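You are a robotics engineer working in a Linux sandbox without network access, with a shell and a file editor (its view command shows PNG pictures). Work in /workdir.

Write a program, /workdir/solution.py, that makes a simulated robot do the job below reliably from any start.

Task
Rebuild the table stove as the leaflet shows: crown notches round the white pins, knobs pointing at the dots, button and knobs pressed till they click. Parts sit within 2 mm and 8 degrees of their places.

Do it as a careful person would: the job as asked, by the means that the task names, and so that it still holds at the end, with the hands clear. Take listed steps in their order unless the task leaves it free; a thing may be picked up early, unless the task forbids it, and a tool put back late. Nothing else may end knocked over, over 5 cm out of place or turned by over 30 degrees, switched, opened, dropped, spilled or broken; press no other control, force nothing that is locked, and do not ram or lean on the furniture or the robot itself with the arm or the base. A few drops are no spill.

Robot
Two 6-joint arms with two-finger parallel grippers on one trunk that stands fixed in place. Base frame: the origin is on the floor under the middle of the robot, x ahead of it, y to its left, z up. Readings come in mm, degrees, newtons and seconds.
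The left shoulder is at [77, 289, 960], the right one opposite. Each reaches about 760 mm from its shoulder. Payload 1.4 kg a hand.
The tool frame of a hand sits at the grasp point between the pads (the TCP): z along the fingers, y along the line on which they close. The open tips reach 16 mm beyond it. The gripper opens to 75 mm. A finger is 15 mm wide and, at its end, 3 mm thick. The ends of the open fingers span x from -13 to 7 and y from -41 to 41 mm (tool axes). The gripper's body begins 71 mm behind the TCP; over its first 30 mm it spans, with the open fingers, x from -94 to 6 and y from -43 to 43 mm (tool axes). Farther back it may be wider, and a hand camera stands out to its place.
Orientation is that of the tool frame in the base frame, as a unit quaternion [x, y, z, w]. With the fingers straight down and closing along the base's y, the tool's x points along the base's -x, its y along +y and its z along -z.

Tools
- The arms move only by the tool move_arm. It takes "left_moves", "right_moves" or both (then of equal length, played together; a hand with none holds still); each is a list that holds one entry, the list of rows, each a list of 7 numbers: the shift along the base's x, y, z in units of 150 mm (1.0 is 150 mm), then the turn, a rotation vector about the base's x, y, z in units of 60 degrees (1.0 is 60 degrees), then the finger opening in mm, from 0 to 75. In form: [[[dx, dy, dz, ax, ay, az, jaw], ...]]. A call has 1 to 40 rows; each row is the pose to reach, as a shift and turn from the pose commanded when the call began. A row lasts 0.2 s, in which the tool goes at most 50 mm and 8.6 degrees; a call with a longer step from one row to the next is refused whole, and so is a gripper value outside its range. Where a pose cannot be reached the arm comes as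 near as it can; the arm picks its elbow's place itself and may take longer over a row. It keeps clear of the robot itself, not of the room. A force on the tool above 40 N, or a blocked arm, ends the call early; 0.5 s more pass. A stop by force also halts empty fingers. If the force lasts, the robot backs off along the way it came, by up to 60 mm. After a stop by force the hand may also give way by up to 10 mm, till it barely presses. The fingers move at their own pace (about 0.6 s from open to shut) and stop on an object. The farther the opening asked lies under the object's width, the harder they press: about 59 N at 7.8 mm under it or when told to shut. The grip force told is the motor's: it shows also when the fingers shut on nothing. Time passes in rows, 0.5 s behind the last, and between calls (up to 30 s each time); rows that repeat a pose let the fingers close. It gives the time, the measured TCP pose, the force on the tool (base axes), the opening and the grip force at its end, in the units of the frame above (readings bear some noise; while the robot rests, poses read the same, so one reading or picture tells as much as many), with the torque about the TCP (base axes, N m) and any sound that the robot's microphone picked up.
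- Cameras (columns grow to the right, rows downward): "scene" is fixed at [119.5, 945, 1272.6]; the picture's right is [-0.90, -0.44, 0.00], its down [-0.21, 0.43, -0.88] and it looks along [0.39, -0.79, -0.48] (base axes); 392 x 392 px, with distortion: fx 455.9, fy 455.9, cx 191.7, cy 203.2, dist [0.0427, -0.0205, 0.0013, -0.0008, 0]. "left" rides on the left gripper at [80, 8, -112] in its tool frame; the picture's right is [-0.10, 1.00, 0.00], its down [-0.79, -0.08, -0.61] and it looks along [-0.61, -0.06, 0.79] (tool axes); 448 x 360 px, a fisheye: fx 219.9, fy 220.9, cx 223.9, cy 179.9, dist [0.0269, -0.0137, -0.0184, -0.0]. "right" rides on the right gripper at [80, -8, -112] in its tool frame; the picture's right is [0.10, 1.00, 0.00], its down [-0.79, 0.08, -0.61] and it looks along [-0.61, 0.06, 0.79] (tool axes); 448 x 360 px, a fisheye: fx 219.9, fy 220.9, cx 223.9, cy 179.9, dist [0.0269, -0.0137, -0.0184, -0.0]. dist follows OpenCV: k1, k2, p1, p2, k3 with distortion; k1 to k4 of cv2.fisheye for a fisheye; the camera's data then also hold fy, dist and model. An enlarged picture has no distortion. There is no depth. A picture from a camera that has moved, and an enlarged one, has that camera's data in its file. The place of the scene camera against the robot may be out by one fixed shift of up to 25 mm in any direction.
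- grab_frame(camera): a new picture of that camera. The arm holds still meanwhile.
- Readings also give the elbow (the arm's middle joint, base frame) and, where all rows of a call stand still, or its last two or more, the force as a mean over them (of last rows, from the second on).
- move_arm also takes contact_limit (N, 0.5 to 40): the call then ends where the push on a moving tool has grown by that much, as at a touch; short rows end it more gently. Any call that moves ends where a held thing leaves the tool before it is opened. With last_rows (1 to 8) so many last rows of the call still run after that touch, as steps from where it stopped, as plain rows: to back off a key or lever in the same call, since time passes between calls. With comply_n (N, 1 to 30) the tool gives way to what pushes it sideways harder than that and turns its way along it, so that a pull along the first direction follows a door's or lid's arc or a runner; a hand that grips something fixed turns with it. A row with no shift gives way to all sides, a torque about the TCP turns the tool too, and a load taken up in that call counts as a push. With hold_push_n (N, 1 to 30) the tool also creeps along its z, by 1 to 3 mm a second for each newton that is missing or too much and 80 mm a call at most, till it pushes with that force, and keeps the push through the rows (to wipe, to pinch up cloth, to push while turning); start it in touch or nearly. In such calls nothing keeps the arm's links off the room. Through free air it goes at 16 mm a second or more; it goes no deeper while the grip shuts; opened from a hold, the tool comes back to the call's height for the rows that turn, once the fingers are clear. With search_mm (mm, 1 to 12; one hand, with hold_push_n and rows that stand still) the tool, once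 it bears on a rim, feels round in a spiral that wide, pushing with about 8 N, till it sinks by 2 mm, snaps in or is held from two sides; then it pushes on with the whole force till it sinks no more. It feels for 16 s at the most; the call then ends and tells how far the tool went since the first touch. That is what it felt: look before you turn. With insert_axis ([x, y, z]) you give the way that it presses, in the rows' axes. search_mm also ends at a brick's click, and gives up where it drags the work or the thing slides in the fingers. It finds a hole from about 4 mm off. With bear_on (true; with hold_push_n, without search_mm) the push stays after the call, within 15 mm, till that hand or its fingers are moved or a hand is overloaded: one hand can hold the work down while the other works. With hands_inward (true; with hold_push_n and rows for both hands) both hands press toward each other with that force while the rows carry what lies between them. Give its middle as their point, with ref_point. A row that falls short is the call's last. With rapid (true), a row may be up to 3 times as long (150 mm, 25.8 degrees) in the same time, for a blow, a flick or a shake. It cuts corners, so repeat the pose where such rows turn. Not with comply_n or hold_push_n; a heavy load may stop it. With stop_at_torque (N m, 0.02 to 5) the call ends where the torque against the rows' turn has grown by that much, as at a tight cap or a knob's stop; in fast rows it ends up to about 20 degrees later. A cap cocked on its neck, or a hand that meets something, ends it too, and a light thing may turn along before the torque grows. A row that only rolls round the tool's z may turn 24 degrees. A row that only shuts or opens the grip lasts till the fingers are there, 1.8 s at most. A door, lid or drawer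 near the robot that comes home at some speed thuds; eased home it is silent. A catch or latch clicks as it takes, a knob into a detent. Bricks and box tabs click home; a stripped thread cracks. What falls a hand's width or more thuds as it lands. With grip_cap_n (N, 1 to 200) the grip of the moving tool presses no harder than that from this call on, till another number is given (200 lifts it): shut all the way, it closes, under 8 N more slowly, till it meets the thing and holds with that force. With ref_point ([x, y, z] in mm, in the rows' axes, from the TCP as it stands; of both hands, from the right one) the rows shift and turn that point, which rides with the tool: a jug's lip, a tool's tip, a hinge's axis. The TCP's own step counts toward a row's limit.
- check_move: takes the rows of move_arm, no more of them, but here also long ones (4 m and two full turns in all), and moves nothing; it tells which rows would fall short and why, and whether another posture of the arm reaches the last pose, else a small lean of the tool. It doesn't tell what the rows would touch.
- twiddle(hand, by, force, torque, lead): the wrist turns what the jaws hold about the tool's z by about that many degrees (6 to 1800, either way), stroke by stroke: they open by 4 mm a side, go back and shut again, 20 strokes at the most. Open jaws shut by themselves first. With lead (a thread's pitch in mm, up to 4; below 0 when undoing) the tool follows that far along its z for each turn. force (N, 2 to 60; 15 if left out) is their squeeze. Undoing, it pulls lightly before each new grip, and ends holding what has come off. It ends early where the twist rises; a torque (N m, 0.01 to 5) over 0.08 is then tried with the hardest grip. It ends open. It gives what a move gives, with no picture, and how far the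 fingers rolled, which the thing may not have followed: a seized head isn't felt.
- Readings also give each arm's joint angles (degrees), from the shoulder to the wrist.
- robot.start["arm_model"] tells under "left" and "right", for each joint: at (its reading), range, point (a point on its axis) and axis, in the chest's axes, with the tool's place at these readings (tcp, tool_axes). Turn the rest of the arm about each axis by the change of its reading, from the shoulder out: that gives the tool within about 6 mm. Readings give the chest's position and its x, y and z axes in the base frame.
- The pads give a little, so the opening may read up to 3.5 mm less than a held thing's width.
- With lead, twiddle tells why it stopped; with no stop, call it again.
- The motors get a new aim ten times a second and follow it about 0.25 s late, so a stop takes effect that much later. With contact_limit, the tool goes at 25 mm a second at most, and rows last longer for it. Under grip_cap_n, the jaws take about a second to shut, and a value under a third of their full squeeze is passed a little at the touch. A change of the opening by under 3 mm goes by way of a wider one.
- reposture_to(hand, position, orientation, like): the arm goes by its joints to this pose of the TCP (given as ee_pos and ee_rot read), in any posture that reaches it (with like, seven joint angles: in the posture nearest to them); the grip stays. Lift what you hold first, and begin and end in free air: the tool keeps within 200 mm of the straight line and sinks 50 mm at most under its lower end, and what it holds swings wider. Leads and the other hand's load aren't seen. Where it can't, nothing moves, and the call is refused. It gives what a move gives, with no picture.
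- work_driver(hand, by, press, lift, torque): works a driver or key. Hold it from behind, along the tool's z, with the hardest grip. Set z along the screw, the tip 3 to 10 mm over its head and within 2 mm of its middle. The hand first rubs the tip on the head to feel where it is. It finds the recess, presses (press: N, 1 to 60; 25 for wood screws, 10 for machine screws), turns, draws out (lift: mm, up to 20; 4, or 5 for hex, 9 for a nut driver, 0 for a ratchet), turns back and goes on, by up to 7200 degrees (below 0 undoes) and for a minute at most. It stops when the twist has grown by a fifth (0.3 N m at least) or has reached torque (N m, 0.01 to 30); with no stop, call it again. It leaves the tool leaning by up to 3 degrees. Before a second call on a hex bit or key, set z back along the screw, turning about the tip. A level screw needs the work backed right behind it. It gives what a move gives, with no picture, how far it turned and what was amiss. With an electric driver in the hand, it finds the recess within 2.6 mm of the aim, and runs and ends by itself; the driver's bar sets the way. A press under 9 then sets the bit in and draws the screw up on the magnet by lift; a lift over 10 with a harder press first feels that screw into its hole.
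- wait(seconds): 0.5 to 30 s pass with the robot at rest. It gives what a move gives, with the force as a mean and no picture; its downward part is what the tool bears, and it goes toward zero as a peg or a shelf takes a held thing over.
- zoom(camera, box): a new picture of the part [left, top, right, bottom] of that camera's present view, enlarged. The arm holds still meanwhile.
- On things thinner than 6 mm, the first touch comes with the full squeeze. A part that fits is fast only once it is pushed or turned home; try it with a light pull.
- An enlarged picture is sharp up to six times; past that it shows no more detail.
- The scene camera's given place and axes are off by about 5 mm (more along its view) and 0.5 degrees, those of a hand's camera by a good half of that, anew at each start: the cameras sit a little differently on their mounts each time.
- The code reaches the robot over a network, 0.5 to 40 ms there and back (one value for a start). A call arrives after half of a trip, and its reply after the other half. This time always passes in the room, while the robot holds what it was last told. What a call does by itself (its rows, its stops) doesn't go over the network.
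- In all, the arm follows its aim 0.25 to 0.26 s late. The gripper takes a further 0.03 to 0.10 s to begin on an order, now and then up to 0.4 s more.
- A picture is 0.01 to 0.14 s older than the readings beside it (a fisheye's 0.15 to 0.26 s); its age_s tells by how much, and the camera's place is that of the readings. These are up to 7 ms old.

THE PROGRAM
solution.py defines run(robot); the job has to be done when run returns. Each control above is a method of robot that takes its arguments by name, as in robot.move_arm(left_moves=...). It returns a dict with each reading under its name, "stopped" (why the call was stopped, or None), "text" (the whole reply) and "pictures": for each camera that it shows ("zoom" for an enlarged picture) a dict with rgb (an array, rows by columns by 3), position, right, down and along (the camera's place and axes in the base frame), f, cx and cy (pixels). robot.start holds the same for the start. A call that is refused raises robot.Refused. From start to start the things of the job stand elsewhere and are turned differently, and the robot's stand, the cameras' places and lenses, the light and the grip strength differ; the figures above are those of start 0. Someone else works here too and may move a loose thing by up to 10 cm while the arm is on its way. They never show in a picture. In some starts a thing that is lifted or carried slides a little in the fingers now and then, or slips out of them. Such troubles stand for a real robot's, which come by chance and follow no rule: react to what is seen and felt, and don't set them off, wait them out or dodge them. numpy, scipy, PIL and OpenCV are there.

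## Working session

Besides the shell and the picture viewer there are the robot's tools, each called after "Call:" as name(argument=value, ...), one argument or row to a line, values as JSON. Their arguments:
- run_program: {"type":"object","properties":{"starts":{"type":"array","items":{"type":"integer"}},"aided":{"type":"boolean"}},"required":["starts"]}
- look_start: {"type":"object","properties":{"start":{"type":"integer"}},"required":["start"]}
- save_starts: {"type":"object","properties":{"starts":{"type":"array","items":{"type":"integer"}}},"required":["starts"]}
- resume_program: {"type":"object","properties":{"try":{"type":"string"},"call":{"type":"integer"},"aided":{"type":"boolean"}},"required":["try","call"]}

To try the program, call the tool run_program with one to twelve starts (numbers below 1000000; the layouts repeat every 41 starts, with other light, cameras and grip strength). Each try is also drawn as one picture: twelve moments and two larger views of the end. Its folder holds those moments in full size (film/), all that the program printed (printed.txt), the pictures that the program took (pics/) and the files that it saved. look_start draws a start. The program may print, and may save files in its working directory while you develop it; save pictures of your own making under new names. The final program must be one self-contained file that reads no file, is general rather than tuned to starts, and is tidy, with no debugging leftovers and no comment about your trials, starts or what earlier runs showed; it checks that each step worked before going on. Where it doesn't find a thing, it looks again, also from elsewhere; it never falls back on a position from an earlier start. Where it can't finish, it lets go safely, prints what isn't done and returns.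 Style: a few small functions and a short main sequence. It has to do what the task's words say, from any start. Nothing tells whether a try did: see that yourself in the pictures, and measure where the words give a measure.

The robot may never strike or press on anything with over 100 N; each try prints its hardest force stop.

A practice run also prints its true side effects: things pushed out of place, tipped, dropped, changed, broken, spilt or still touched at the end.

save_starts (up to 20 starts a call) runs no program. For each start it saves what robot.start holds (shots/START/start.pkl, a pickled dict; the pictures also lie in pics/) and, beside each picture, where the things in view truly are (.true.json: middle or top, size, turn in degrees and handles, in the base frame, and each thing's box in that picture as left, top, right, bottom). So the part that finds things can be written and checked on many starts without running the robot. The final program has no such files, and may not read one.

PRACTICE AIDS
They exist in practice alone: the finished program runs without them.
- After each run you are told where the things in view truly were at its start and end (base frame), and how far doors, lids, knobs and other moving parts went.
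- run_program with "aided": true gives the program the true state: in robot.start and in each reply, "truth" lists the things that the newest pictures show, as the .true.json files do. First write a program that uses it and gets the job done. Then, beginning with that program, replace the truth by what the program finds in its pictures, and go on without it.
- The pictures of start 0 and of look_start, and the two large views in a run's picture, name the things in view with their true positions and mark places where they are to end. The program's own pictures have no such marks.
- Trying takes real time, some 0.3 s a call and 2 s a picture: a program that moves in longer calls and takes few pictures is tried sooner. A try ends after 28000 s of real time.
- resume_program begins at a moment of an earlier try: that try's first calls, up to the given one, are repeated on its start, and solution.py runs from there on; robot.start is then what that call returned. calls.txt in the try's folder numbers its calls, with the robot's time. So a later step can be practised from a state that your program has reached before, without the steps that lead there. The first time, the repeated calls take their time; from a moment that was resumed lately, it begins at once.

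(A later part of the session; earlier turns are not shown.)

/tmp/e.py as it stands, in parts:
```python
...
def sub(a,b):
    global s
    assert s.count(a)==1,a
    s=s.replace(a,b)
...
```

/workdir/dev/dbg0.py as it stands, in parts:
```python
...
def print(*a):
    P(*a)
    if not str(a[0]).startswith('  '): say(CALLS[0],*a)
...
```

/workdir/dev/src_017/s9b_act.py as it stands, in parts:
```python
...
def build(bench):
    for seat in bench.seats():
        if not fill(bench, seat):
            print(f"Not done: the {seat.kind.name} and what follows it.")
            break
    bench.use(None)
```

```bash
cd /workdir && sed -n 900,1260p solution.py
```

```text
        for attempt in range(14):
            guess = shift(480 + 80 * sin(140 * attempt), 170 - 80 * sin(230 * attempt), STOVE_TOP)
            field = apply(guess, block(-230, 230, -270, 270, 0)) if stove is None else apply(stove, STOVE_FIELD)
            joints, tools = lookouts(arm, terrain, 30000)
            costs = view_costs(arm, tools, field.mean(0), 340 if stove is None else 260)
            for posture in visited:
                costs += 14 * np.exp(-np.square((joints - posture) / [30, 30, 45, 45, 40, 80]).sum(1))
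            visited.append(joints[costs.argmin()])
            arm.travel(tools[costs.argmin()], terrain)
            margin = 1.1 if len(sightings[arm]) > 1 else 1.35
            view = arm.look(field.mean(0) + margin * (field - field.mean(0)))
            found = find_stove(view, sides)
            if found:
                sightings[arm].append(sighting(arm, view, found[0]))
                arm.white = arm.white + (white_of(view, found[0].pose) - arm.white) / len(sightings[arm])
                stove, sides = calibrate(sightings, found[0].pose if stove is None else stove), found[1:]
            if len(sightings[arm]) == 7:
                break
        else:
            raise Mishap("the stove was not found")
        terrain = Terrain(surroundings(*apply(stove, STOVE_MIDDLE)[:2]), 860)
        park(arm, terrain)
    return stove, sides[0]


def park(arm, terrain):
    arm.travel(arm.tool_at(np.array([30 if arm.side == "left" else -10, -35, 115, 60, 0, 0.0])), terrain)




# ---------------------------------------------------------------- what stands where

@dataclass(eq=False)
class Seat:
    kind: Kind
    pose: np.ndarray    # in the stove's frame
    depth: float        # how far the part sinks from its first touch


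@dataclass(eq=False)
class Part:
    kind: Kind
    pose: np.ndarray
    seat: Seat = None

    @property
    def middle(self):
        return apply(self.pose, self.kind.shape.middle)


def seats_of(stove, large_side):
    """The seats in the leaflet's order; within a step the farthest comes first."""
    burners = large_side * BURNER_Y, -large_side * BURNER_Y
    steps = [[Seat(kind, shift(0, y, height), depth) for kind, y in zip(kinds, burners)]
             for kinds, height, depth in ((CROWNS, 1.85, 12), (RINGS, 23, 4.5), (CAPS, 28.6, 5.5), ([SUPPORT] * 2, 0.2, 5))]
    steps.append([Seat(kind, shift(STEM_X, y, 1), 10) for kind, y in ((BUTTON, 0), (KNOB, BURNER_Y), (KNOB, -BURNER_Y))])
    return [seat for step in steps for seat in sorted(step, key=lambda seat: -(stove @ seat.pose)[0, 3])]


class Bench:
    """All that is known of the table. Only one arm works at a time; the other is parked."""

    def __init__(self, arms, stove, large_side):
        self.arms, self.stove, self.large_side = arms, stove, large_side
        self.home, self.seats = apply(stove, STOVE_MIDDLE), seats_of(stove, large_side)
        self.boards, self.pegs, self.parts, self.mishaps = [], [], [], []
        self.working, self.lost, self.doubted = None, [], False
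        self.lookouts = {arm: lookouts(arm, self.terrain(), 20000) for arm in arms}

    def fitted(self, seats):
        return [part for seat in seats for part in self.parts if part.seat is seat]

    def empty_seats(self):
        return [seat for seat in self.seats if not self.fitted([seat])]

    def fitted_over(self, seat):
        """The parts of later steps on the same burner."""
        return self.fitted(other for other in self.seats[self.seats.index(seat) + 1:] if norm((other.pose - seat.pose)[:2]) < 1)

    def loose(self, kind):
        return [part for part in self.parts if part.kind is kind and not part.seat]

    def in_the_way(self, seat):
        """The loose parts that lie on the stove at a seat, the highest first."""
        parts = [part for part in self.parts if not part.seat and part.middle[2] > STOVE_TOP
                 and norm((part.middle - (self.stove @ seat.pose)[:3, 3])[:2]) < part.kind.shape.radius + seat.kind.shape.radius]
        return sorted(parts, key=lambda part: -apply(part.pose, part.kind.shape.points)[:, 2].max())

    def forget(self, part):
        self.parts.remove(part)
        self.lost.append(part)

    def missing(self):
        return [kind for kind in KINDS if sum(part.kind is kind for part in self.parts) < kind.count]

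    def built(self):
        """Shape and pose, in the stove's frame, of the stove and of all that is fitted to it."""
        return [(STOVE_SHAPES[self.large_side], np.eye(4))] + [(part.kind.shape, part.seat.pose) for part in self.parts if part.seat]

    def ground(self):
        """The heights of the flat tops on which a part can lie."""
        return Terrain(self.boards + [apply(self.stove, STOVE_BOX)]).heights

    def terrain(self, without=None, floor=TABLE):
        things = [(shape, self.stove @ pose) for shape, pose in self.built()]
        things += [(part.kind.shape, part.pose) for part in self.parts if not part.seat and part is not without]
        hulls = [apply(pose, hull) for shape, pose in things for hull in shape.hulls]
        room = surroundings(*self.home[:2], parts=[(*part.pose[:2, 3], part.kind.shape.radius) for part in self.parts if not part.seat])
        return Terrain(hulls + self.pegs + room + [apply(self.stove, GAS_INLET)], np.maximum(self.ground(), floor))

    def use(self, arm):
        if self.working not in (None, arm):
            park(self.working, self.terrain(floor=830))
        self.working = arm


# ---------------------------------------------------------------- finding the parts

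def sight(arm, tools, spots, terrain):
    """For each tool pose, which of the spots its camera shows well: near, steeply, past the fingers and unhidden."""
    cameras = tools @ arm.lens
    x, y, z = np.moveaxis(apply(inv(cameras), spots), -1, 0)
    i, j = np.nonzero((abs(x) < 0.66 * z) & (y < -0.15 * z) & (y > -0.85 * z))
    eyes = cameras[i, :3, 3]
    good = (norm(eyes - spots[j], axis=1) < np.minimum(430, (eyes - spots[j])[:, 2] / 0.7)) & unhidden(spots[j], eyes, terrain)
    shown = np.zeros(x.shape, np.float32)
    shown[i[good], j[good]] = 1
    return shown


def unhidden(spots, eye, terrain):
    return np.all([terrain.depth(spots + part * (eye - spots), 2) < 0 for part in (0, 0.05, 0.1, 0.17, 0.27, 0.4, 0.6)], 0)


def flatten(view, places, terrain):
    """The picture's colours at the cells of the map, and which cells it shows."""
    pixels = view.project(places).astype(np.float32)
    shown = cv2.remap(view.clear, pixels, None, cv2.INTER_NEAREST) > 0
    shown[shown] = unhidden(places[shown] + [0, 0, 1], view.eye, terrain)
    return cv2.remap(view.colours, pixels, None, cv2.INTER_LINEAR, borderMode=cv2.BORDER_REPLICATE), shown


def cell_offsets(count):
    """The cells round a middle one, in mm, as complex numbers."""
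    return 2 * (np.arange(-count, count + 1)[:, None] + 1j * np.arange(-count, count + 1))


def likeness(kinds, colours, shown):
    """For each kind, how much there is round each cell of a circle of edges and of a patch of its colour."""
    dx, dy = (cv2.Sobel(colours, -1, *order) / (8 * np.sqrt(colours + 8)) for order in ((0, 1), (1, 0)))
    edges = np.square(dx + 1j * dy).sum(2) * shown
    edges /= abs(edges) + 0.25
    layers = []
    for kind in kinds:
        radius = 64 if kind is SUPPORT else kind.width / 2
        z = cell_offsets(int(0.6 * radius) + 8)
        ring = np.exp(2j * np.angle(z) - 0.5 * ((abs(z) - radius) / min(1 + 0.08 * radius, 3.5)) ** 2)
        rounds = (cv2.filter2D(edges.real, -1, ring.real) + cv2.filter2D(edges.imag, -1, ring.imag)) / abs(ring).sum()
        inside, around = abs(abs(z) - radius) < 5 if kind is SUPPORT else abs(z) < radius, abs(abs(z) - 1.2 * radius - 10) < 4
        patch = cv2.filter2D(tint(colours, kind.colour) * shown, -1, inside / inside.sum() - around / around.sum())
        layers.append(rounds * (1 if kind in CROWNS else np.clip(0.3 + 4 * patch, 0.3, 1)) + patch)
    return np.array(layers, np.float32)


def scan(bench, area):
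    """Photographs an area of the map from above, with postures that vary from call to call."""
    terrain, places = bench.terrain(), Terrain.places(bench.ground() + 12)
    beside_stove = area & (terrain.widened[16] > places[..., 2] + 30) & (terrain.widened[16] < STOVE_TOP + 1)
    spots = np.vstack([places[::step, ::step][cells[::step, ::step]] for step, cells in ((15, area), (6, beside_stove))])
    spots, views = spots[terrain.depth(spots, 6) < 0], []
    for arm in sorted(bench.arms, key=lambda arm: arm is not bench.working):
        chosen = RANDOM.permutation(len(bench.lookouts[arm][0]))[:4000]
        joints, tools = (array[chosen] for array in bench.lookouts[arm])
        shown = sight(arm, tools, spots, terrain)
        wanted = np.where((spots[:, 1] * arm.foot[1] > 0) | (arm is not bench.working and bool(views)), 1, 0.1)
        while (shown @ wanted).max() >= min(4, 0.1 * len(spots) + 1):
            best = (shown @ wanted * (1 - abs(joints - arm.joints).max(1) / 600)).argmax()
            bench.use(arm)
            arm.travel(tools[best], bench.terrain(floor=830))
            views.append(arm.look(np.vstack([spots[shown[best] > 0] + corner for corner in block(-30, 30, -30, 30, 0)])))
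            left = shown[best] == 0
            spots, shown, wanted = spots[left], shown[:, left], wanted[left]
    return views


def find_boards(bench, views):
    """Puts the two wooden boards, with the pegs of the wider one, on the map."""
    wood, nearness = np.zeros((2,) + Terrain.SIZE, np.float32)
    terrain, places, z = bench.terrain(), Terrain.places(BOARD), cell_offsets(100)
    for view in views:
        colours, shown = flatten(view, places, terrain)
        near = shown * (view.eye[2] - BOARD) / norm(places - view.eye, axis=2) ** 2
        redness = np.clip(25 * (colours[..., 0] - colours[..., 1]) / (colours[..., 0] + colours[..., 1] + 10), -1, 1)
        wood, nearness = np.where(near > nearness, redness, wood), np.maximum(near, nearness)
    for x, y, pegs in ((145, 110, ((76, 19), (-76, 14))), (160, 85, ())):
        matches = []
        for yaw in range(-14, 15):
            turned = z * np.exp(-1j * np.radians(yaw))
            outside = np.maximum(abs(turned.real) - x, abs(turned.imag) - y)
            match = cv2.filter2D(wood, -1, np.clip(-outside / 2, -1, 1) * (abs(outside) < 24), borderType=cv2.BORDER_CONSTANT)
            matches.append((match.max(), shift(*places.reshape(-1, 3)[match.argmax()]) @ turn("z", yaw)))
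        pose = max(matches, key=lambda match: match[0])[1]
        bench.boards.append(apply(pose, block(-x, x, -y, y, 0)))
        bench.pegs += [apply(pose, circle(0, offset, 7.5, radius)) for offset, radius in pegs]
        cv2.fillConvexPoly(wood, Terrain.cells(bench.boards[-1])[:, ::-1].copy(), 0)


def laid(kind, poses):
    """The poses, shifted so that the part's middle is over the origin and its lowest point at no height."""
    x, y, _ = np.moveaxis(apply(poses, kind.shape.middle), -1, 0)
    return shift(-x, -y, -apply(poses, kind.shape.points)[..., 2].min(-1)) @ poses


def attitudes(kind, rest):
    """The ways in which a part may lie at about this lean."""
    tilts = [(0, 1), (8, 6)] if kind is SUPPORT else [(0, 36)] if rest == 90 else [(0, 1), (11, 6), (21, 11), (31, 15)]
    return laid(kind, np.array([turn("z", way) @ turn("y", rest + tilt) @ turn("z", spin - way) for tilt, count in tilts
                                for way in np.arange(count) * 360 / count
                                for spin in np.arange(0, 90 if kind is SUPPORT else 1, 7.5)]))


def best_fit(view, kind, poses, play):
    """The best fit of a part that lies within play of one of these poses. In doubt it is taken to lie level."""
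    def merit(fit):
        return fit.score - 0.1 * (slant(fit.pose) > 4)

    def fitted(pose):
        tilt = 1.5 if slant(pose) < 4 else 6
        return close_in(view, kind.shape, pose, (tilt, tilt, kind.spin_leeway, 6, 6, 4))

    ranked, fits = search(view, kind.shape, poses, play), []
    for pose in [pose for pose in ranked[8:] if slant(pose) < 4][:1] + ranked[:8]:
        fits.append(fitted(pose))
        if merit(fits[-1]) > 0.78:
            break
    best = max(fits, key=merit)
    return max(best, fitted(best.pose), key=merit)


def steadied(view, kind, fit, axis=None):
    """The fit, drawn as far as the picture allows toward an axis that is near its own; by default, a level one."""
    own, middle = fit.pose[:3, 2], apply(fit.pose, kind.shape.middle)
    axis = unit(own * ([1, 1, 0] if abs(own[2]) < 0.7 else [0, 0, 1])) if axis is None else axis
    if own @ axis < cos(9):
        return fit
    expected = from_twist(np.r_[np.degrees(np.cross(own, axis)), middle]) @ shift(*-middle) @ fit.pose
    return refine(view, kind.shape, fit.pose, (3, 2, 2, 2), (1, 1, kind.spin_leeway, 5, 5, 5), expected)


def facing(view, kind, pose):
    """The cosine of the angle between a part's axis and the way to the camera."""
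    return unit(apply(inv(pose), view.eye) - kind.shape.middle)[2]


def headed(view, kind, fit, least):
    """The fit, turned to where the picture shows the part's notch or pointer, if it shows that clearly enough."""
    pose, clarity = spun(view, kind.shape, fit.pose) if kind.turns == 1 and lean(fit.pose) < 120 else (None, -1)
    return refine(view, kind.shape, pose, (4, 3, 2, 2), (1, 1, 5, 5, 5, 5)) if clarity >= least else fit


def shades(view, pose, rings):
    """The picture's brightness along rings of points on a part."""
    return cv2.remap(view.tones.mean(2), view.project(apply(pose, rings)).astype(np.float32), None, cv2.INTER_LINEAR) + 3


def lacks_hole(view, kind, pose):
    """Whether this pose has a knob or the button upside down, though the picture shows no dark hole in it."""
    hole, face = np.median(shades(view, pose, [circle(0, 0, 0, 1.8), circle(0, 0, 0, 6.3)]), 1)
    return kind in CONTROLS and lean(pose) > 130 and hole > 0.86 * face


def right_side_up(view, kind, fit):
    """A cap has the same outline from both sides. Upside down, it shows a dark ring at the foot of its spigot."""
    if kind not in CAPS or abs(facing(view, kind, fit.pose)) < cos(55):
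        return fit
    upright, over = sorted((fit.pose, fit.pose @ shift(0, 0, 15.5) @ turn("y", 180)), key=lean)
    rings = np.array([circle(0, 0, z, kind.width / 2 - inset) for inset, z in ((14, 0), (10, 5.45), (4, 5.5))])
    inside, foot, outside = shades(view, over, rings)
    shown = view.shows(view.project(apply(over, rings[1]))) & ~kind.shape.hidden(rings[1], apply(inv(over), view.eye))
    darker = (np.minimum(inside, outside) > 1.25 * foot)[shown]
    return replace(fit, pose=over if 2 * darker.sum() > len(darker) else upright)


def hulls_of(kind, pose):
    """Convex pieces of a part, without the open ring of a pan support."""
    return [apply(pose, hull) for hull in kind.shape.hulls[:-1 if kind is SUPPORT else None]]


def colour_share(view, kind, pose):
    """How much of what the picture shows of a part has the part's colour."""
    colours = view.colours[(view.silhouette(hulls_of(kind, pose)) & view.clear) > 0]
    return tint(colours, kind.colour).sum() / (len(colours) + 1)


def belief(view, kind, fit):
    """A fit's score, with a bonus where the picture has the part's colour there. A ring needs less of it, a wire none."""
    bonus = 0.28 * min(colour_share(view, kind, fit.pose) / (0.48 if kind in RINGS else 0.7), 1)
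    return fit.score + (0.32 if kind is SUPPORT else bonus)


def hide_by_stove(bench, view, point):
    """Leaves out of a picture what the stove may hide of things that lie below its top."""
    if point[2] < STOVE_TOP - 20:
        view.cover([apply(bench.stove, STOVE_BOX + 2 * np.sign(STOVE_BOX))])


def resting(bench, kind, pose, way=(0, 0, 1)):
    """A level part's pose, slid along a way till it rests on the ground, if that is near."""
    points = apply(pose, kind.shape.points)
    sunk = (bench.ground()[tuple(Terrain.cells(points).T)] - points[:, 2]).max()
    return shift(*np.multiply(way, sunk / way[2])) @ pose if -8 < sunk < 17 and slant(pose) < 3 else pose


def identify(bench, view, spot, kinds):
    """The kinds and fits of new parts that a picture may show near a spot, or on what stands there."""
    top, found = min(bench.terrain().widened[6][tuple(Terrain.cells(spot))], spot[2] + 45), []
    hide_by_stove(bench, view, spot)
    for kind, height in product(kinds, [spot[2], top][:1 + (top > spot[2] + 15)]):
        for rest in kind.rests:
            fit = best_fit(view, kind, shift(*spot[:2], height) @ attitudes(kind, rest), 26)
            fit = right_side_up(view, kind, headed(view, kind, steadied(view, kind, fit), 0))
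            middle, lowest = apply(fit.pose, kind.shape.middle), apply(fit.pose, kind.shape.points)[:, 2].min()
            new = all(norm(part.middle - middle) > 17 for part in bench.parts if alike(part.kind, kind))
            likely = fit.seen > 0.55 and belief(view, kind, fit) > 0.75 and not lacks_hole(view, kind, fit.pose)
            if new and likely and spot[2] - 16 < lowest < top + 16:
                found.append((kind, replace(fit, pose=resting(bench, kind, fit.pose, view.eye - middle))))
    return found


def alike(one, other):
    return one.colour == other.colour and (one is SUPPORT) == (other is SUPPORT)


def go_over(bench, spot, avoid=(), aslant=False):
    """Takes a camera to where it has a good view of a spot, if possible not near the eyes to avoid."""
    options, terrain = [], bench.terrain()
    for arm in bench.arms:
        joints, tools = bench.lookouts[arm]
        eyes = (tools @ arm.lens)[:, :3, 3]
        costs = view_costs(arm, tools, spot, 250, aslant) + abs(joints - arm.joints).max(1) / 30 + 3 * (arm is not bench.working)
        costs += 20 * ~unhidden(spot + [0, 0, 25], eyes, terrain) + sum(8 * np.exp(-(norm(eyes - eye, axis=1) / 100) ** 2) for eye in avoid)
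        options.append((costs.min(), arm, tools[costs.argmin()]))
    _, arm, tool = min(options, key=lambda option: option[0])
    bench.use(arm)
    arm.travel(tool, bench.terrain(floor=830))
    return arm


def close_up(bench, spot, radius, avoid=()):
    return go_over(bench, spot, avoid).look(np.vstack([circle(*spot + [0, 0, z], radius) for z in (0, 0.5 * radius)]))


def inspect(bench, spot, like, looks=1):
    """Takes so many close looks at a spot on the ground for a missing part, and one more if in doubt. Whether there is one."""
    def merit(candidate):
        return (candidate[1].score - 0.4) * candidate[1].count ** 0.5 * (0.8 if lean(candidate[1].pose) > 50 else 1)

    kinds, eyes, found = [kind for kind in bench.missing() if alike(kind, like)], [], []
    while len(eyes) < looks + bool(found) and not (found and max(found, key=merit)[1].score > 0.6):
        view = close_up(bench, spot, 95 if like is SUPPORT else 52, eyes)
```

```bash
cd /workdir && sed -n 1260,1600p solution.py
```

```text
        view = close_up(bench, spot, 95 if like is SUPPORT else 52, eyes)
        found += identify(bench, view, spot, kinds)
        eyes.append(view.eye)
    if found:
        kind, fit = max(found, key=merit)
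        bench.parts.append(Part(kind, fit.pose))
    return bool(found)


def gather(bench, views, area):
    """Inspects the likeliest things in these pictures, till no part is missing or too many looks were in vain."""
    ground, terrain, kinds, in_vain = bench.ground(), bench.terrain(), bench.missing(), 0
    places, merits = Terrain.places(ground), np.zeros((len(kinds),) + Terrain.SIZE, np.float32)
    for view in views:
        merits = np.maximum(merits, likeness(kinds, *flatten(view, places + [0, 0, 14], terrain)))
    merits *= area * np.where(terrain.heights > ground + 1, 0.6, 1)
    while merits.max() > 0.33 and in_vain < 7:
        k, i, j = np.unravel_index(merits.argmax(), merits.shape)
        in_vain += not inspect(bench, places[i, j], kinds[k])
        merits[[alike(kind, kinds[k]) for kind in kinds]] *= norm(places[..., :2] - places[i, j, :2], axis=2) > 20
        merits[[kind not in bench.missing() for kind in kinds]] = 0
        merits[[kind is not SUPPORT for kind in kinds]] *= np.where(bench.terrain().widened[6] > terrain.widened[6], 0.3, 1)


def table_area(bench, middle=None):
    """The cells in which a part may lie: on the table and within reach, and near the middle if one is given."""
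    places = Terrain.places(0)
    x, y, _ = np.moveaxis(places, -1, 0)
    area = (x > bench.home[0] - 260) & (y < 730) & (np.hypot(x - 60, abs(y) - 300) < 750)
    return area if middle is None else area & (np.hypot(x - middle[0], y - middle[1]) < 150)


def survey(bench):
    area = table_area(bench) & (bench.ground() < STOVE_TOP)
    views = scan(bench, area)
    find_boards(bench, views)
    gather(bench, views, area)
    if bench.missing():
        gather(bench, scan(bench, area), area)


def look_all_over(bench, kind):
    for area in [table_area(bench)] * 2:
        if kind in bench.missing():
            gather(bench, scan(bench, area), area)


def look_for_lost(bench):
    """Searches for each lost part where it was last, and then round there."""
    while bench.lost:
        part = bench.lost.pop()
        spot = np.r_[part.middle[:2], bench.ground()[tuple(Terrain.cells(part.middle))]]
        if part.kind in bench.missing():
            inspect(bench, spot, part.kind, 3 if spot[2] > BOARD else 1)
        if part.kind in bench.missing():
            gather(bench, scan(bench, table_area(bench, spot)), table_area(bench, spot))


# ---------------------------------------------------------------- choosing grips and stops

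AZIMUTHS, TILTS = np.arange(5, 360, 10), np.arange(-180, 180, 5)
NEVER = 1000.0


@dataclass
class Leg:
    """One move of a part: to its "seat", to a "stop" where it can be gripped better, or to "turn" it over there."""
    cost: float
    way: str = None
    arm: Arm = None
    part: Part = None
    grip: np.ndarray = None     # the tool's pose in the part's frame
    goal: np.ndarray = None
    stove: np.ndarray = None    # the stove's pose as this arm has last seen it
    held: np.ndarray = None     # the part's pose in the tool frame, from the grip till the fingers open


def variants(kind):
    """Rows of a grip's offset from the axis, its rise over the waist, its added tilt, and what it costs."""
    if kind is SUPPORT:
        return np.array([(60.5, 0, 0, 0), (-60.5, 0, 0, 0)])
    return np.array([(0, 0, 0, 0), (-5, 0, 0, 3), (-5, 2, 2, 4), (-5, 3.5, 3.5, 6), (-5, 3.3, 1.7, 6.5), (-5, 3, 0, 7)])


def grips(kind):
    """Tool poses in a part's frame, by azimuth, variant and tilt.

    A pan support is held deep between the pads, at its near or its far corner. Any other part is held across its middle
    or, where room is short, with the very fingertips.
    """
    offsets, rises, extra, _ = variants(kind).T[..., None]
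    sign = 1 if kind is SUPPORT else np.sign(TILTS)
    waists = np.where(abs(TILTS) > 90, min(kind.waist, kind.shape.height - 7), kind.waist) + rises
    hands = shift(sign * offsets, 0, waists) @ turn("y", 180 - TILTS - sign * extra) @ inv(shift(*kind.pinch))
    return turn("z", AZIMUTHS[:, None, None]) @ hands


def opening(kind):
    return kind.width + (16 if kind is SUPPORT else 10)


def hover(kind):
    return 80 if kind is SUPPORT else 55


def obliqueness(tools):
    """How far from the vertical the camera looks at the fingertips."""
    return lean(tools @ turn("y", 148))


def clearance_costs(bench, tools, gaps, terrain):
    """What poses of the hand cost: for coming near things, for leaning, for a blocked view, and for mishaps there."""
    tips = apply(tools, np.vstack([hand_points(gap)[:14] for gap in gaps]))
    rest = apply(tools, hand_points(max(gaps))[14:])
    costs = np.square(2 * np.clip(terrain.depth(tips, 2).max(-1) + 1.5, 0, None)) + 0.4 * np.clip(terrain.depth(tips, 6).max(-1), 0, 30)
    costs += 2 * np.square(np.clip(terrain.depth(rest, 2).max(-1), 0, None)) + np.square(np.clip(terrain.depth(rest, 6).max(-1) + 6, 0, 5.5))
    costs += 0.1 * np.clip(terrain.depth(rest, 16).max(-1) + 15, 0, 30)
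    costs += np.square((180 - lean(tools)) / 35) + 2 * (obliqueness(tools) / 75) ** 4
    costs += 8 * ~unhidden(apply(tools, [10, 0, 3]), apply(tools, EYE), terrain)
    costs[costs > 55] = NEVER
    for tool in bench.mishaps:
        costs += 5 * np.exp(-np.square((tools - tool)[..., :3, :] / [0.5, 0.5, 0.5, 30]).sum((-1, -2)))
    return costs


def reach_costs(arm, kind, tools):
    leeway, room = np.minimum(arm.leeway(tools), arm.leeway(raised(tools, hover(kind)))), arm.room(tools)
    costs = 6 * np.exp(-np.maximum(leeway, 0) / 5) + 15 * np.exp(-room / 8) + 2 * np.minimum(room, 0) ** 2
    return np.where((leeway > 1.5) & (room > -9), costs, NEVER)


def grip_costs(bench, kind, pose, terrain, first=None):
    """What the grips, or those of the first few variants, cost on a part at this pose, by arm and by grip."""
    tools = pose @ grips(kind)[:, :first]
    downward, costs = lean(tools) > 97, np.full((2,) + tools.shape[:3], NEVER, np.float32)
    costs[:, downward] = (clearance_costs(bench, tools[downward], (kind.width, opening(kind)), terrain)
                          + [reach_costs(arm, kind, tools[downward]) for arm in bench.arms])
    return costs


def handicap(kind):
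    """What a grip costs by itself."""
    return variants(kind)[:, 3:] + NEVER * (kind is SUPPORT) * (AZIMUTHS[:, None, None] % 90 != 45)


def by_spin(costs):
    """Grip costs by arm, by a turn of the part about its axis in steps of 10 degrees, and by grip."""
    return np.stack([np.roll(costs, -steps, 1) for steps in range(36)], 1)


def free_spots(bench, kind, terrain):
    """Some places, well apart, where the ground is flat and clear for a part."""
    ground, room = bench.ground(), disc(kind.shape.radius + 9)
    flat = cv2.dilate(terrain.heights, room) - cv2.erode(ground, room) < 1
    places = Terrain.places(ground)[::10, ::10][flat[::10, ::10]]
    places = places[(places[:, 0] > bench.boards[0][:, 0].min()) & (places[:, 0] < 620) & (places[:, 1] > -380) & (places[:, 1] < 560)]
    spots = []
    for place in sorted(places, key=lambda place: np.hypot(place[0] - 330, place[1])):
        if all(norm(place - spot) > 38 + 0.12 * abs(place[1]) for spot in spots):
            spots.append(place)
    return spots[:40]


def stops(bench, kind, terrain):
    """Free spots, each with what the grips cost on a part that stands there."""
    return [(shift(*spot), grip_costs(bench, kind, shift(*spot), terrain, 1 + (kind is SUPPORT)))
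            for spot in free_spots(bench, kind, terrain)]


def toppling(kind, rest):
    """What it costs to let a part go so that it topples to this lean: by the tool's tilt, and by the grip's."""
    off = abs((TILTS[:, None] - TILTS - rest + 180) % 360 - 180) / (30 if 90 in kind.rests and kind not in RINGS else 65)
    return np.where(off <= 1, 8 * off ** 2, NEVER)


def turn_over(bench, part, start, places):
    """The first leg of the cheapest way to get a part upright, by setting it down in other attitudes."""
    kind, hands = part.kind, np.array([costs[:, :, 0] for _, costs in places])     # by spot, arm, azimuth and tilt
    rests = (0,) if kind in RINGS else kind.rests + (-90,) * (90 in kind.rests)
    falls = np.array([toppling(kind, rest) for rest in rests])
    later = np.full((len(rests), len(places), 1, 36, 1), NEVER)
    later[0] = hands.min((1, 2, 3), keepdims=True) / 2
    for _ in range(3):
        puts = hands + later
        onward = (puts.min((1, 3))[..., None] + falls[:, None]).min((0, 2))        # by arm and the grip's tilt
        for r, rest in enumerate(rests[1:], 1):
            picks = hands + np.roll(onward, rest // 5, 1)[:, None]
            later[r] = picks.min((1, 2, 3) if rest == 180 else (1, 3), keepdims=True) + 8
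    totals = start + onward[:, None, None]
    k, *grip = np.unravel_index(totals.argmin(), totals.shape)
    ends = puts[:, :, k] + falls[:, None, None, :, grip[2]]
    r, spot, azimuth, tilt = np.unravel_index(ends.argmin(), ends.shape)
    leaning = TILTS[tilt] - TILTS[grip[2]]
    ahead = kind.width / 2 * (1 - cos(leaning - rests[r])) * np.sign(sin(rests[r] - leaning))
    goal = turn("z", AZIMUTHS[azimuth]) @ shift(ahead, 0, 0) @ laid(kind, turn("y", -leaning) @ turn("z", -AZIMUTHS[grip[0]]))
    return Leg(totals.min() + 10, "turn", bench.arms[k], part, grips(kind)[tuple(grip)], places[spot][0] @ goal)


def plan(bench, part, seat):
    """The first leg of the cheapest way to bring a part to its seat or, if there is none, off the stove."""
    kind, terrain = part.kind, bench.terrain(without=part)
    if not kind.turns and lean(part.pose) < 50:     # a round part is turned so that some grips lie square to the stove
        part.pose = matched(part.pose, bench.stove @ turn("z", AZIMUTHS[0]))
    start = grip_costs(bench, kind, resting(bench, kind, part.pose), terrain) + handicap(kind)
    if lean(part.pose) > 50:
        return turn_over(bench, part, start, stops(bench, kind, terrain))

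    def leg(way, goal, costs):
        totals = start[:, None] + costs
        k, steps, *grip = np.unravel_index(totals.argmin(), totals.shape)
        return Leg(totals.min(), way, bench.arms[k], part, grips(kind)[tuple(grip)], goal @ turn("z", 10 * steps))

    if not seat:
        return cheapest(leg("stop", pose, by_spin(costs)) for pose, costs in stops(bench, kind, terrain) if pose[2, 3] < STOVE_TOP)
    seated = by_spin(grip_costs(bench, kind, bench.stove @ seat.pose, terrain) + 6 * (obliqueness(grips(kind)) / 70) ** 8)
    seated += NEVER * (np.arange(36) * kind.turns % 36 > 0)[:, None, None, None]
    last = seated.min(1, keepdims=True) + handicap(kind)
    legs = [leg("seat", bench.stove @ seat.pose, seated)]
    if legs[0].cost > start.min() + last.min() + 4:
        for pose, costs in stops(bench, kind, terrain):
            costs = by_spin(costs)
            legs.append(leg("stop", pose, costs + 3 + (costs + last).min((0, 2, 3, 4), keepdims=True)))
    return cheapest(legs)


def cheapest(legs):
    return min(legs, key=lambda leg: leg.cost)


# ---------------------------------------------------------------- measuring from close by

def outline(kind, pose, margin):
    """Points round a part, for aiming the camera."""
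    return apply(pose, np.vstack([circle(0, 0, z, kind.shape.radius + margin) for z in (-margin / 2, kind.shape.height + margin / 2)]))


def track(view, kind, pose, play, axis=None):
    """Fits a part that should lie within play of a pose, and level unless its axis is given."""
    def merit(fit):
        return fit.score - (0 if axis is None else 0.015 * lean(inv(pose) @ fit.pose))

    leeway = (4, 4, kind.spin_leeway, 3, 3, 3)
    fit = closest(refine(view, kind.shape, pose, (4, 3, 2, 2), leeway), close_in(view, kind.shape, pose, leeway))
    if fit.score < 0.72:
        tilts = from_twist(np.array([(a, b, 0, 0, 0, 0) for a in (0, -9, 9) for b in (0, -9, 9)], float))
        fit = max(fit, best_fit(view, kind, pose @ tilts, play), key=merit)
    if fit.score < 0.5:
        aside = [close_in(view, kind.shape, shift(*step) @ pose, leeway) for step in circle(0, 0, 0, 3.5)[::2]]
        along = [best_fit(view, kind, shift(*step * unit(pose[:3, 3] - view.eye)) @ pose[None], play) for step in (play, -play)]
        fit = max(fit, *aside, *along, key=merit)
    fit.pose = matched(fit.pose, pose, kind.turns * (kind.turns > 1))
    fit = steadied(view, kind, fit, axis)
    fit = right_side_up(view, kind, fit) if axis is None else fit
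    return headed(view, kind, fit, 0.2) if facing(view, kind, fit.pose) > cos(55) else fit


def measure_loose(bench, arm, part):
    """Measures a part that lies before the hand. A poorer fit will do if it agrees with the last one."""
    view = arm.look(outline(part.kind, part.pose, 14))
    hide_by_stove(bench, view, part.middle)
    for other in bench.parts:
        if not other.seat and norm(other.pose[:3, 3] - view.eye) < norm(part.pose[:3, 3] - view.eye) - 20:
            view.cover(hulls_of(other.kind, other.pose))
    fit = track(view, part.kind, part.pose, 14)
    if belief(view, part.kind, fit) < (0.58 if apart(fit.pose, part.pose)[0] < 2.5 else 0.7):
        raise Mishap(f"the {part.kind.name} is not where it lay")
    part.pose = fit.pose


def holds(arm, kind):
    return arm.jaw == 0 and max(0.5 * kind.shape.height * (kind is not SUPPORT), 1.2) < arm.gap < kind.width + 12


def swung(leg, degrees):
    """A held part's poses in the tool frame, should it swing between the pads by these angles."""
    pinch = shift(*leg.part.kind.pinch)
    return pinch @ turn("y", degrees) @ inv(pinch) @ leg.held


def measure_held(leg):
    """Measures how a part lies in the fingers."""
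    arm, kind = leg.arm, leg.part.kind
    if not holds(arm, kind):
        raise Dropped
    view = arm.look(outline(kind, arm.tool @ leg.held, 6))
    pose = arm.tool @ leg.held
    fit = track(view, kind, pose, 6, pose[:3, 2])
    if fit.score < 0.5:
        likeliest = best_fit(view, kind, arm.tool @ swung(leg, np.arange(-60, 61, 10)), 10).pose
        fit = closest(fit, track(view, kind, likeliest, 3, pose[:3, 2]))
    if fit.score < 0.3:
        raise Mishap(f"the {kind.name} can't be made out in the fingers")
    leg.held = inv(arm.tool) @ fit.pose


def seat_seen(bench, leg, seat, pose):
    """Measures the stove round a seat, the part being at this pose. Returns where the part has to go."""
    view = leg.arm.look(apply(bench.stove @ seat.pose, circle(0, 0, 0, 110)))
    view.cover(hulls_of(seat.kind, pose))
    shape, fits = Assembly(bench.built(), seat.pose[:3, 3], 220), []
    for play in (0, 3, 6, 12) if leg.stove is not None else (3, 0, 6, 12):
        guess = bench.stove if leg.stove is None else leg.stove
        guess = search(view, shape, guess[None], play)[0] if play else guess
        fits.append(close_in(view, shape, guess, (0.7, 0.7, 1, 4, 4, 3), bench.stove))
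        if fits[-1].score > 0.6:
            break
    if closest(*fits).score < 0.3:
        raise Mishap("the stove is not where it stood")
    leg.stove = closest(*fits).pose
    return leg.stove @ inv(bench.stove) @ leg.goal


def misplacement(bench, leg):
    """A fitted part's tilt and turn against its seat, its shift across and along the camera's view, and its fit's doubt.

    The shift along the view is told by the part's size in the picture, so it counts less if that is small.
    """
    kind, view = leg.part.kind, leg.arm.look(outline(leg.part.kind, leg.part.pose, 12))
    fit = track(view, kind, leg.part.pose, 8)
    goal = seat_seen(bench, leg, leg.part.seat, fit.pose)
    turned = to_twist(inv(goal) @ matched(fit.pose, goal, kind.turns))
    off, ray = apply(fit.pose, kind.shape.middle) - apply(goal, kind.shape.middle), view.eye - goal[:3, 3]
    along = abs(off @ unit(ray)) * min(1, 12 * kind.shape.radius / norm(ray))
    return np.array([norm(turned[:2]), abs(turned[2]), norm(np.cross(off, unit(ray))), along, 1 - fit.score])


def sits_right(bench, leg):
    return all(misplacement(bench, leg) < (6, 5.5, 2.4, 4.5, 0.7))


# ---------------------------------------------------------------- looking the stove over

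def find_stove_again(bench):
    """Looks for the stove from above, in case it was pushed."""
    shape, eyes = Assembly(bench.built(), np.zeros(3), 300), []
    for _ in range(2):
        view = close_up(bench, bench.stove[:3, 3], 300, eyes)
        poses = search(view, shape, bench.stove @ turn("z", np.arange(-24, 25, 1.5)), 120)[:3]
        fit = closest(*(close_in(view, shape, pose, (0.7, 0.7, 2, 5, 5, 3)) for pose in [bench.stove, *poses]))
        if fit.score > 0.4:
            if apart(fit.pose, bench.stove)[0] > 5 or apart(fit.pose, bench.stove)[1] > 1.5:
```

```bash
cd /workdir && sed -n 1600,1917p solution.py
```

```text
            if apart(fit.pose, bench.stove)[0] > 5 or apart(fit.pose, bench.stove)[1] > 1.5:
                bench.stove = shift(*fit.pose[:2, 3], STOVE_TOP) @ turn("z", heading(fit.pose))
            break
        eyes.append(view.eye)
    for part in bench.fitted(bench.seats):
        part.pose = bench.stove @ part.seat.pose


def shows_under(arm, ring, cap):
    """Whether the brass of a flame ring shows under its cap."""
    view = arm.look(outline(cap.kind, cap.pose, 12))
    pose = track(view, cap.kind, cap.pose, 8).pose
    view.cover(hulls_of(cap.kind, pose))
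    return colour_share(view, ring.kind, pose @ inv(cap.seat.pose) @ ring.seat.pose) > 0.15


def still_fitted(bench, part):
    """Whether a part is on its seat. If a first look says no, two from other sides must say yes. What is covered is trusted."""
    caps, eyes = [other for other in bench.fitted_over(part.seat) if other.kind in CAPS], []

    def looks_right():
        arm = go_over(bench, part.middle, eyes, aslant=True)
        eyes.append(apply(arm.tool, EYE))
        return shows_under(arm, part, caps[0]) if caps else sits_right(bench, Leg(0, arm=arm, part=part, goal=part.pose))

    covered = bench.in_the_way(part.seat) or (part.kind in CROWNS and bench.fitted_over(part.seat))
    return bool(covered) or looks_right() or (looks_right() and looks_right())


def review(bench):
    """Checks the stove and all that is fitted to it. A part that has come off is fitted anew, and so is all above it."""
    find_stove_again(bench)
    look_for_lost(bench)
    for part in bench.fitted(bench.seats[::-1]):
        if not still_fitted(bench, part):
            print(f"The {part.kind.name} has come off its seat.")
            for other in bench.fitted_over(part.seat):
                other.seat = None
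            bench.forget(part)
            look_for_lost(bench)
    bench.doubted = False


# ---------------------------------------------------------------- picking up and setting down

def backed_off(tool, distance):
    """The tool's pose drawn back, as steeply as the plane between its fingers allows."""
    return shift(*distance * unit(np.array([0, 0, 1]) - tool[2, 1] * tool[:3, 1])) @ tool


def lower(arm, target):
    """Slides gently to the target, till it is there or something holds the hand up. Returns by how much it fell short."""
    for _ in range(4):
        before = arm.tool[2, 3] - target[2, 3]
        touched = arm.slide(target, 4, contact_limit=16)["stopped"]
        short = arm.tool[2, 3] - target[2, 3]
        if apart(arm.tool, target)[0] < 0.9 or short > max(1.5, before - 0.5) or (short > 4.5 and not touched):
            break
    return short


def let_go(leg, distance):
    """Opens the fingers and draws the hand back."""
    arm, part = leg.arm, leg.part
    if leg.held is not None:
        part.pose, leg.held = arm.tool @ leg.held, None
    arm.set_jaw(max(opening(part.kind), arm.gap + 8 * (arm.jaw == 0)), 2)
    arm.slide(backed_off(arm.tool, distance))


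def hidden_by_base(part, tool):
    """How far the tool has to go ahead till the robot's base no longer hides a part from its camera."""
    front, side, top = ROBOT_BASE[0].max(0)
    eye, edge = apply(tool, EYE), part.middle - [min(part.kind.shape.radius, 30) + 6, 0, 0]
    share = (eye[2] - top) / (eye[2] - edge[2])
    x, y, _ = eye + share * (edge - eye)
    return np.clip((front - x) / (1 - share), 0, 70) if 0 < share < 1 and abs(y) < side + 20 else 0


def approach(bench, leg):
    """Brings the open fingers just over a part, measuring it on the way. False if it lies otherwise than planned."""
    arm, part, planned = leg.arm, leg.part, leg.part.pose

    def over(distance):
        return backed_off(part.pose @ leg.grip, distance)

    bench.use(arm)
    arm.jaw, ahead = opening(part.kind), hidden_by_base(part, over(hover(part.kind)))
    if not arm.travel(shift(ahead, 0, ahead) @ over(hover(part.kind)), bench.terrain()):
        raise Mishap(f"the hand didn't get to the {part.kind.name}")
    measure_loose(bench, arm, part)
    distance, turned = apart(part.pose, planned)
    if distance > 9 or turned > 7:
        return False
    if ahead:
        arm.settle(over(hover(part.kind)))
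    if lower(arm, over(24)) > 4:
        raise Mishap(f"the hand didn't get down to the {part.kind.name}")
    if part.kind is not SUPPORT and not hidden_by_base(part, arm.tool):
        measure_loose(bench, arm, part)
    lower(arm, over(21))
    return apart(part.pose, planned)[1] < 15


def pick(leg):
    """Grips and lifts the part under the fingers."""
    arm, part, kind = leg.arm, leg.part, leg.part.kind
    to_spare = np.clip(0.75 * (kind.shape.height - apply(leg.grip, kind.pinch)[2]), 1.8, 5)
    if lower(arm, part.pose @ leg.grip) < to_spare:
        arm.set_jaw(0)
    if not holds(arm, kind):
        raise Mishap(f"the fingers missed the {kind.name}")
    leg.held = inv(arm.tool) @ part.pose
    arm.slide(raised(arm.tool, hover(kind)))
    if not holds(arm, kind):
        raise Dropped


def has_room(bench, leg):
    """Whether the hand can bring its part to the goal, the part having perhaps swung in the fingers."""
    tool = leg.goal @ inv(leg.held)
    depth = bench.terrain(without=leg.part).depth(apply(tool, hand_points(leg.arm.gap)[14:]), 6).max()
    return leg.arm.leeway(tool) > -1 and (lean(leg.grip @ leg.held) < 6 or depth < 2)


def final_pose(bench, leg):
    """The tool's pose with its part on the goal. Where there is no room for that, the part is put there as it hangs."""
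    if has_room(bench, leg):
        return leg.goal @ inv(leg.held)
    tool, points = leg.goal @ leg.grip, leg.part.kind.shape.points
    return raised(tool, max(apply(leg.goal, points)[:, 2].min() - apply(tool @ leg.held, points)[:, 2].min(), 0))


def carry(bench, leg, height):
    """Takes a held part to some height over its goal, and measures it there."""
    load = apply(swung(leg, [-12, 0, 12]), leg.part.kind.shape.points[::7])
    arrived = leg.arm.travel(raised(final_pose(bench, leg), height), bench.terrain(without=leg.part), load)
    measure_held(leg)
    if not arrived:
        raise Mishap(f"the hand didn't get there with the {leg.part.kind.name}")


def set_down(bench, leg):
    """Lowers a held part till it bears on the ground at its goal."""
    tool = final_pose(bench, leg)
    leg.arm.settle(raised(tool, 8))
    leg.arm.slide(raised(tool, -4), 3)


def put_back(bench, leg, origin):
    """Takes a part that is still held to where it came from."""
    leg.goal = origin
    leg.arm.slide(raised(leg.arm.tool, 30))
    with suppress(*MISHAPS):
        carry(bench, leg, 45)
    if holds(leg.arm, leg.part.kind):
        set_down(bench, leg)


# ---------------------------------------------------------------- fitting parts to the stove

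def aim(bench, leg, seat):
    """Brings a held part right over its seat; it is set level before it comes near. Returns the tool's pose for the seated part."""
    arm = leg.arm
    for _ in range(6):
        if not has_room(bench, leg):
            raise Mishap(f"the {seat.kind.name} has turned too far in the fingers")
        target = seat_seen(bench, leg, seat, arm.tool @ leg.held) @ inv(leg.held)
        aside, (distance, turned) = norm((arm.tool - target)[:2, 3]), apart(arm.tool, raised(target, seat.depth + 4))
        arm.settle(raised(target, seat.depth + (4 if turned < 5 else hover(seat.kind) - 30)), 8, 0.5)
        if aside < 1.2 and distance < 4 and turned < 2:
            break
        measure_held(leg)
    if turned >= 5:
        raise Mishap(f"the {seat.kind.name} keeps turning in the fingers")
    return target


def insert(arm, target, seat):
    """Lowers a part by 9 mm from the rim of its seat; where it catches, tries all round. Returns at which try it went in."""
    above = arm.aim
    for count, (x, y, _) in enumerate(np.vstack([np.zeros(3), circle(0, 0, 0, 1.7)[::3], circle(0, 0, 0, 3.2)[1::2]]), 1):
        if x or y:
            arm.settle(shift(x, y, seat.depth + 3) @ target, 4, 0.6)
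        arm.slide(shift(x, y, seat.depth - 9) @ target, 2.5)
        *aside, high = (arm.tool - shift(x, y, 0) @ target)[:3, 3]
        if high + max(norm(aside) - 2, 0) / 2 < max(seat.depth - 3.3, 1.8):
            return count
        arm.play(np.array([above] * 2))
    return None


def clicked(arm):
    """Whether a catch was heard to take, and not to come undone since."""
    return max(arm.sounds.rfind("snap"), arm.sounds.rfind("click")) > arm.sounds.rfind("pop")


def press(arm, target, seat):
    """Pushes an inserted part home, a knob or the button till it clicks, and eases off. Whether that worked."""
    flush, clicks = raised(arm.aim, 9 - seat.depth), seat.kind in CONTROLS

    def home():
        return clicked(arm) if clicks else arm.tool[2, 3] - target[2, 3] < 2.2

    for beyond in (6, 11, 17) if clicks else (4, 9):
        if not home():
            arm.play(raised(flush, np.linspace((arm.aim - flush)[2, 3], -beyond, 5)[[1, 2, 3, 4, 4]]))
    done = home()
    arm.play(raised(flush, np.full(2, -4.5 if clicks else -2)))
    return done


def press_with_fingertips(leg, seat, grasp):
    """Pushes a knob or the button, which has popped loose as it was let go from this grasp, till it clicks again."""
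    arm, part = leg.arm, leg.part
    touching = shift(*apply(part.pose, [0, 0, part.kind.shape.height]) - apply(grasp, [3, 0, 16])) @ grasp
    arm.set_jaw(0)
    arm.settle(raised(touching, 8))
    arm.slide(raised(touching, 1), 3)
    press(arm, touching, seat)
    arm.slide(raised(touching, 30))
    let_go(leg, 15)
    if not clicked(arm):
        raise Mishap(f"the {part.kind.name} doesn't click")


def fit_part(bench, leg, seat):
    """Sets a held part into its seat and checks it there."""
    arm, part = leg.arm, leg.part
    for _ in range(2):
        target, arm.sounds = aim(bench, leg, seat), ""
        tries = insert(arm, target, seat)
        bench.doubted |= part.kind in CAPS and tries != 1
        if tries and press(arm, target, seat):
            break
        arm.slide(raised(target, seat.depth + 25))
        measure_held(leg)
    else:
        raise Mishap(f"the {part.kind.name} doesn't go in")
    grasp = arm.tool
    let_go(leg, hover(part.kind))
    if part.kind in CONTROLS and not clicked(arm):
        press_with_fingertips(leg, seat, grasp)
    part.seat = seat
    bench.doubted |= not sits_right(bench, leg) or not bench.empty_seats()


def move(bench, leg, seat):
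    """Carries out a leg. After a mishap the hand is empty, and the part has to be looked for anew."""
    part, tried = leg.part, [leg.part.pose @ leg.grip]
    try:
        if not approach(bench, leg):
            return
        origin = part.pose
        pick(leg)
        tried.append(leg.goal @ leg.grip)
        carry(bench, leg, hover(part.kind) + (seat.depth - 30 if leg.way == "seat" else -10))
        if leg.way == "seat":
            return fit_part(bench, leg, seat)
        set_down(bench, leg)
        let_go(leg, hover(part.kind))
        if leg.way == "turn":
            bench.forget(part)
    except MISHAPS as mishap:
        bench.mishaps.append(tried[0 if isinstance(mishap, Dropped) else -1])
        bench.doubted |= len(tried) > 1 or part.middle[2] > STOVE_TOP
        with suppress(*MISHAPS):
            if holds(leg.arm, part.kind):
                put_back(bench, leg, origin)
        bench.forget(part)
        let_go(leg, 25)
        raise


def advance(bench, seat):
    """Carries out the next leg toward filling a seat; what lies in the way goes first. False if no part is found for it."""
    look_for_lost(bench)
    look_all_over(bench, seat.kind)
    parts = bench.in_the_way(seat)
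    if parts:
        leg = plan(bench, parts[0], seat if len(parts) == 1 and parts[0].kind is seat.kind else None)
    elif bench.loose(seat.kind):
        leg = cheapest(plan(bench, part, seat) for part in bench.loose(seat.kind))
    else:
        return False
    if leg.cost >= NEVER:
        bench.forget(leg.part)
        raise Mishap(f"no grip was found for the {leg.part.kind.name}")
    move(bench, leg, seat)
    return True


def rebuild(bench):
    """Fills the seats in their order, by as many legs and new tries as it takes, and looks the result over."""
    tries = Counter()
    while (bench.empty_seats() or bench.doubted) and max(tries.values(), default=0) < 24:
        seat = next(iter(bench.empty_seats()), None)
        tries[seat] += 1
        try:
            if bench.doubted:
                review(bench)
            elif not advance(bench, seat):
                break
        except MISHAPS as mishap:
            print("Trying again:", mishap)


def run(robot):
    arms = [Arm(robot, "left"), Arm(robot, "right")]
    try:
        bench = Bench(arms, *study_stove(arms))
        survey(bench)
        rebuild(bench)
        bench.use(None)
        undone = [seat.kind.name for seat in bench.empty_seats()] + (["the last check"] if bench.doubted else [])
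        print("Not done: " + ", ".join(undone) if undone else "The stove is rebuilt.")
    except MISHAPS as mishap:
        print("The stove is not rebuilt:", mishap)
```

```bash
cd /workdir && cat > dev/build.sh <<'EOF'
#!/bin/bash
# usage: build.sh [extra files appended]; makes dev/sol.py (library) and solution.py
cd /workdir
python - <<'PY'
import glob, re
text = "".join(open(f).read() for f in sorted(glob.glob("src/s*.py")))
text = re.sub(r"\n+(# -{20,} [^\n]*)\n+", r"\n\n\n\1\n\n", text).rstrip("\n") + "\n"
open("dev/sol.py", "w").write(text)
PY
cat dev/sol.py "$@" > solution.py
EOF
cp solution.py /tmp/before.py; dev/build.sh; diff /tmp/before.py solution.py; python - <<'EOF'
import ast
print(ast.dump(ast.parse(open('/tmp/before.py').read()))==ast.dump(ast.parse(open('/workdir/solution.py').read())))
EOF
awk 'length>130{print FILENAME": "FNR": "length}' solution.py; ls src; md5sum solution.py
```

```text
425d424
< # ---------------------------------------------------------------- fitting shapes to pictures
427a427,428
> # ---------------------------------------------------------------- fitting shapes to pictures
> 
927,928d927
< 
< 
True
solution.py: 293: 138
solution.py: 997: 133
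solution.py: 1007: 136
solution.py: 1240: 140
solution.py: 1373: 136
solution.py: 1374: 141
solution.py: 1414: 135
solution.py: 1472: 131
solution.py: 1492: 135
solution.py: 1761: 132
s1_geo.py
s2_kin.py
s3_shape.py
s4_things.py
s5_view.py
s6_arm.py
s7_cal.py
s8_bench.py
s9a_plan.py
s9b_act.py
c26a1d60289551bf76d8cf9126b156e9  solution.py
```

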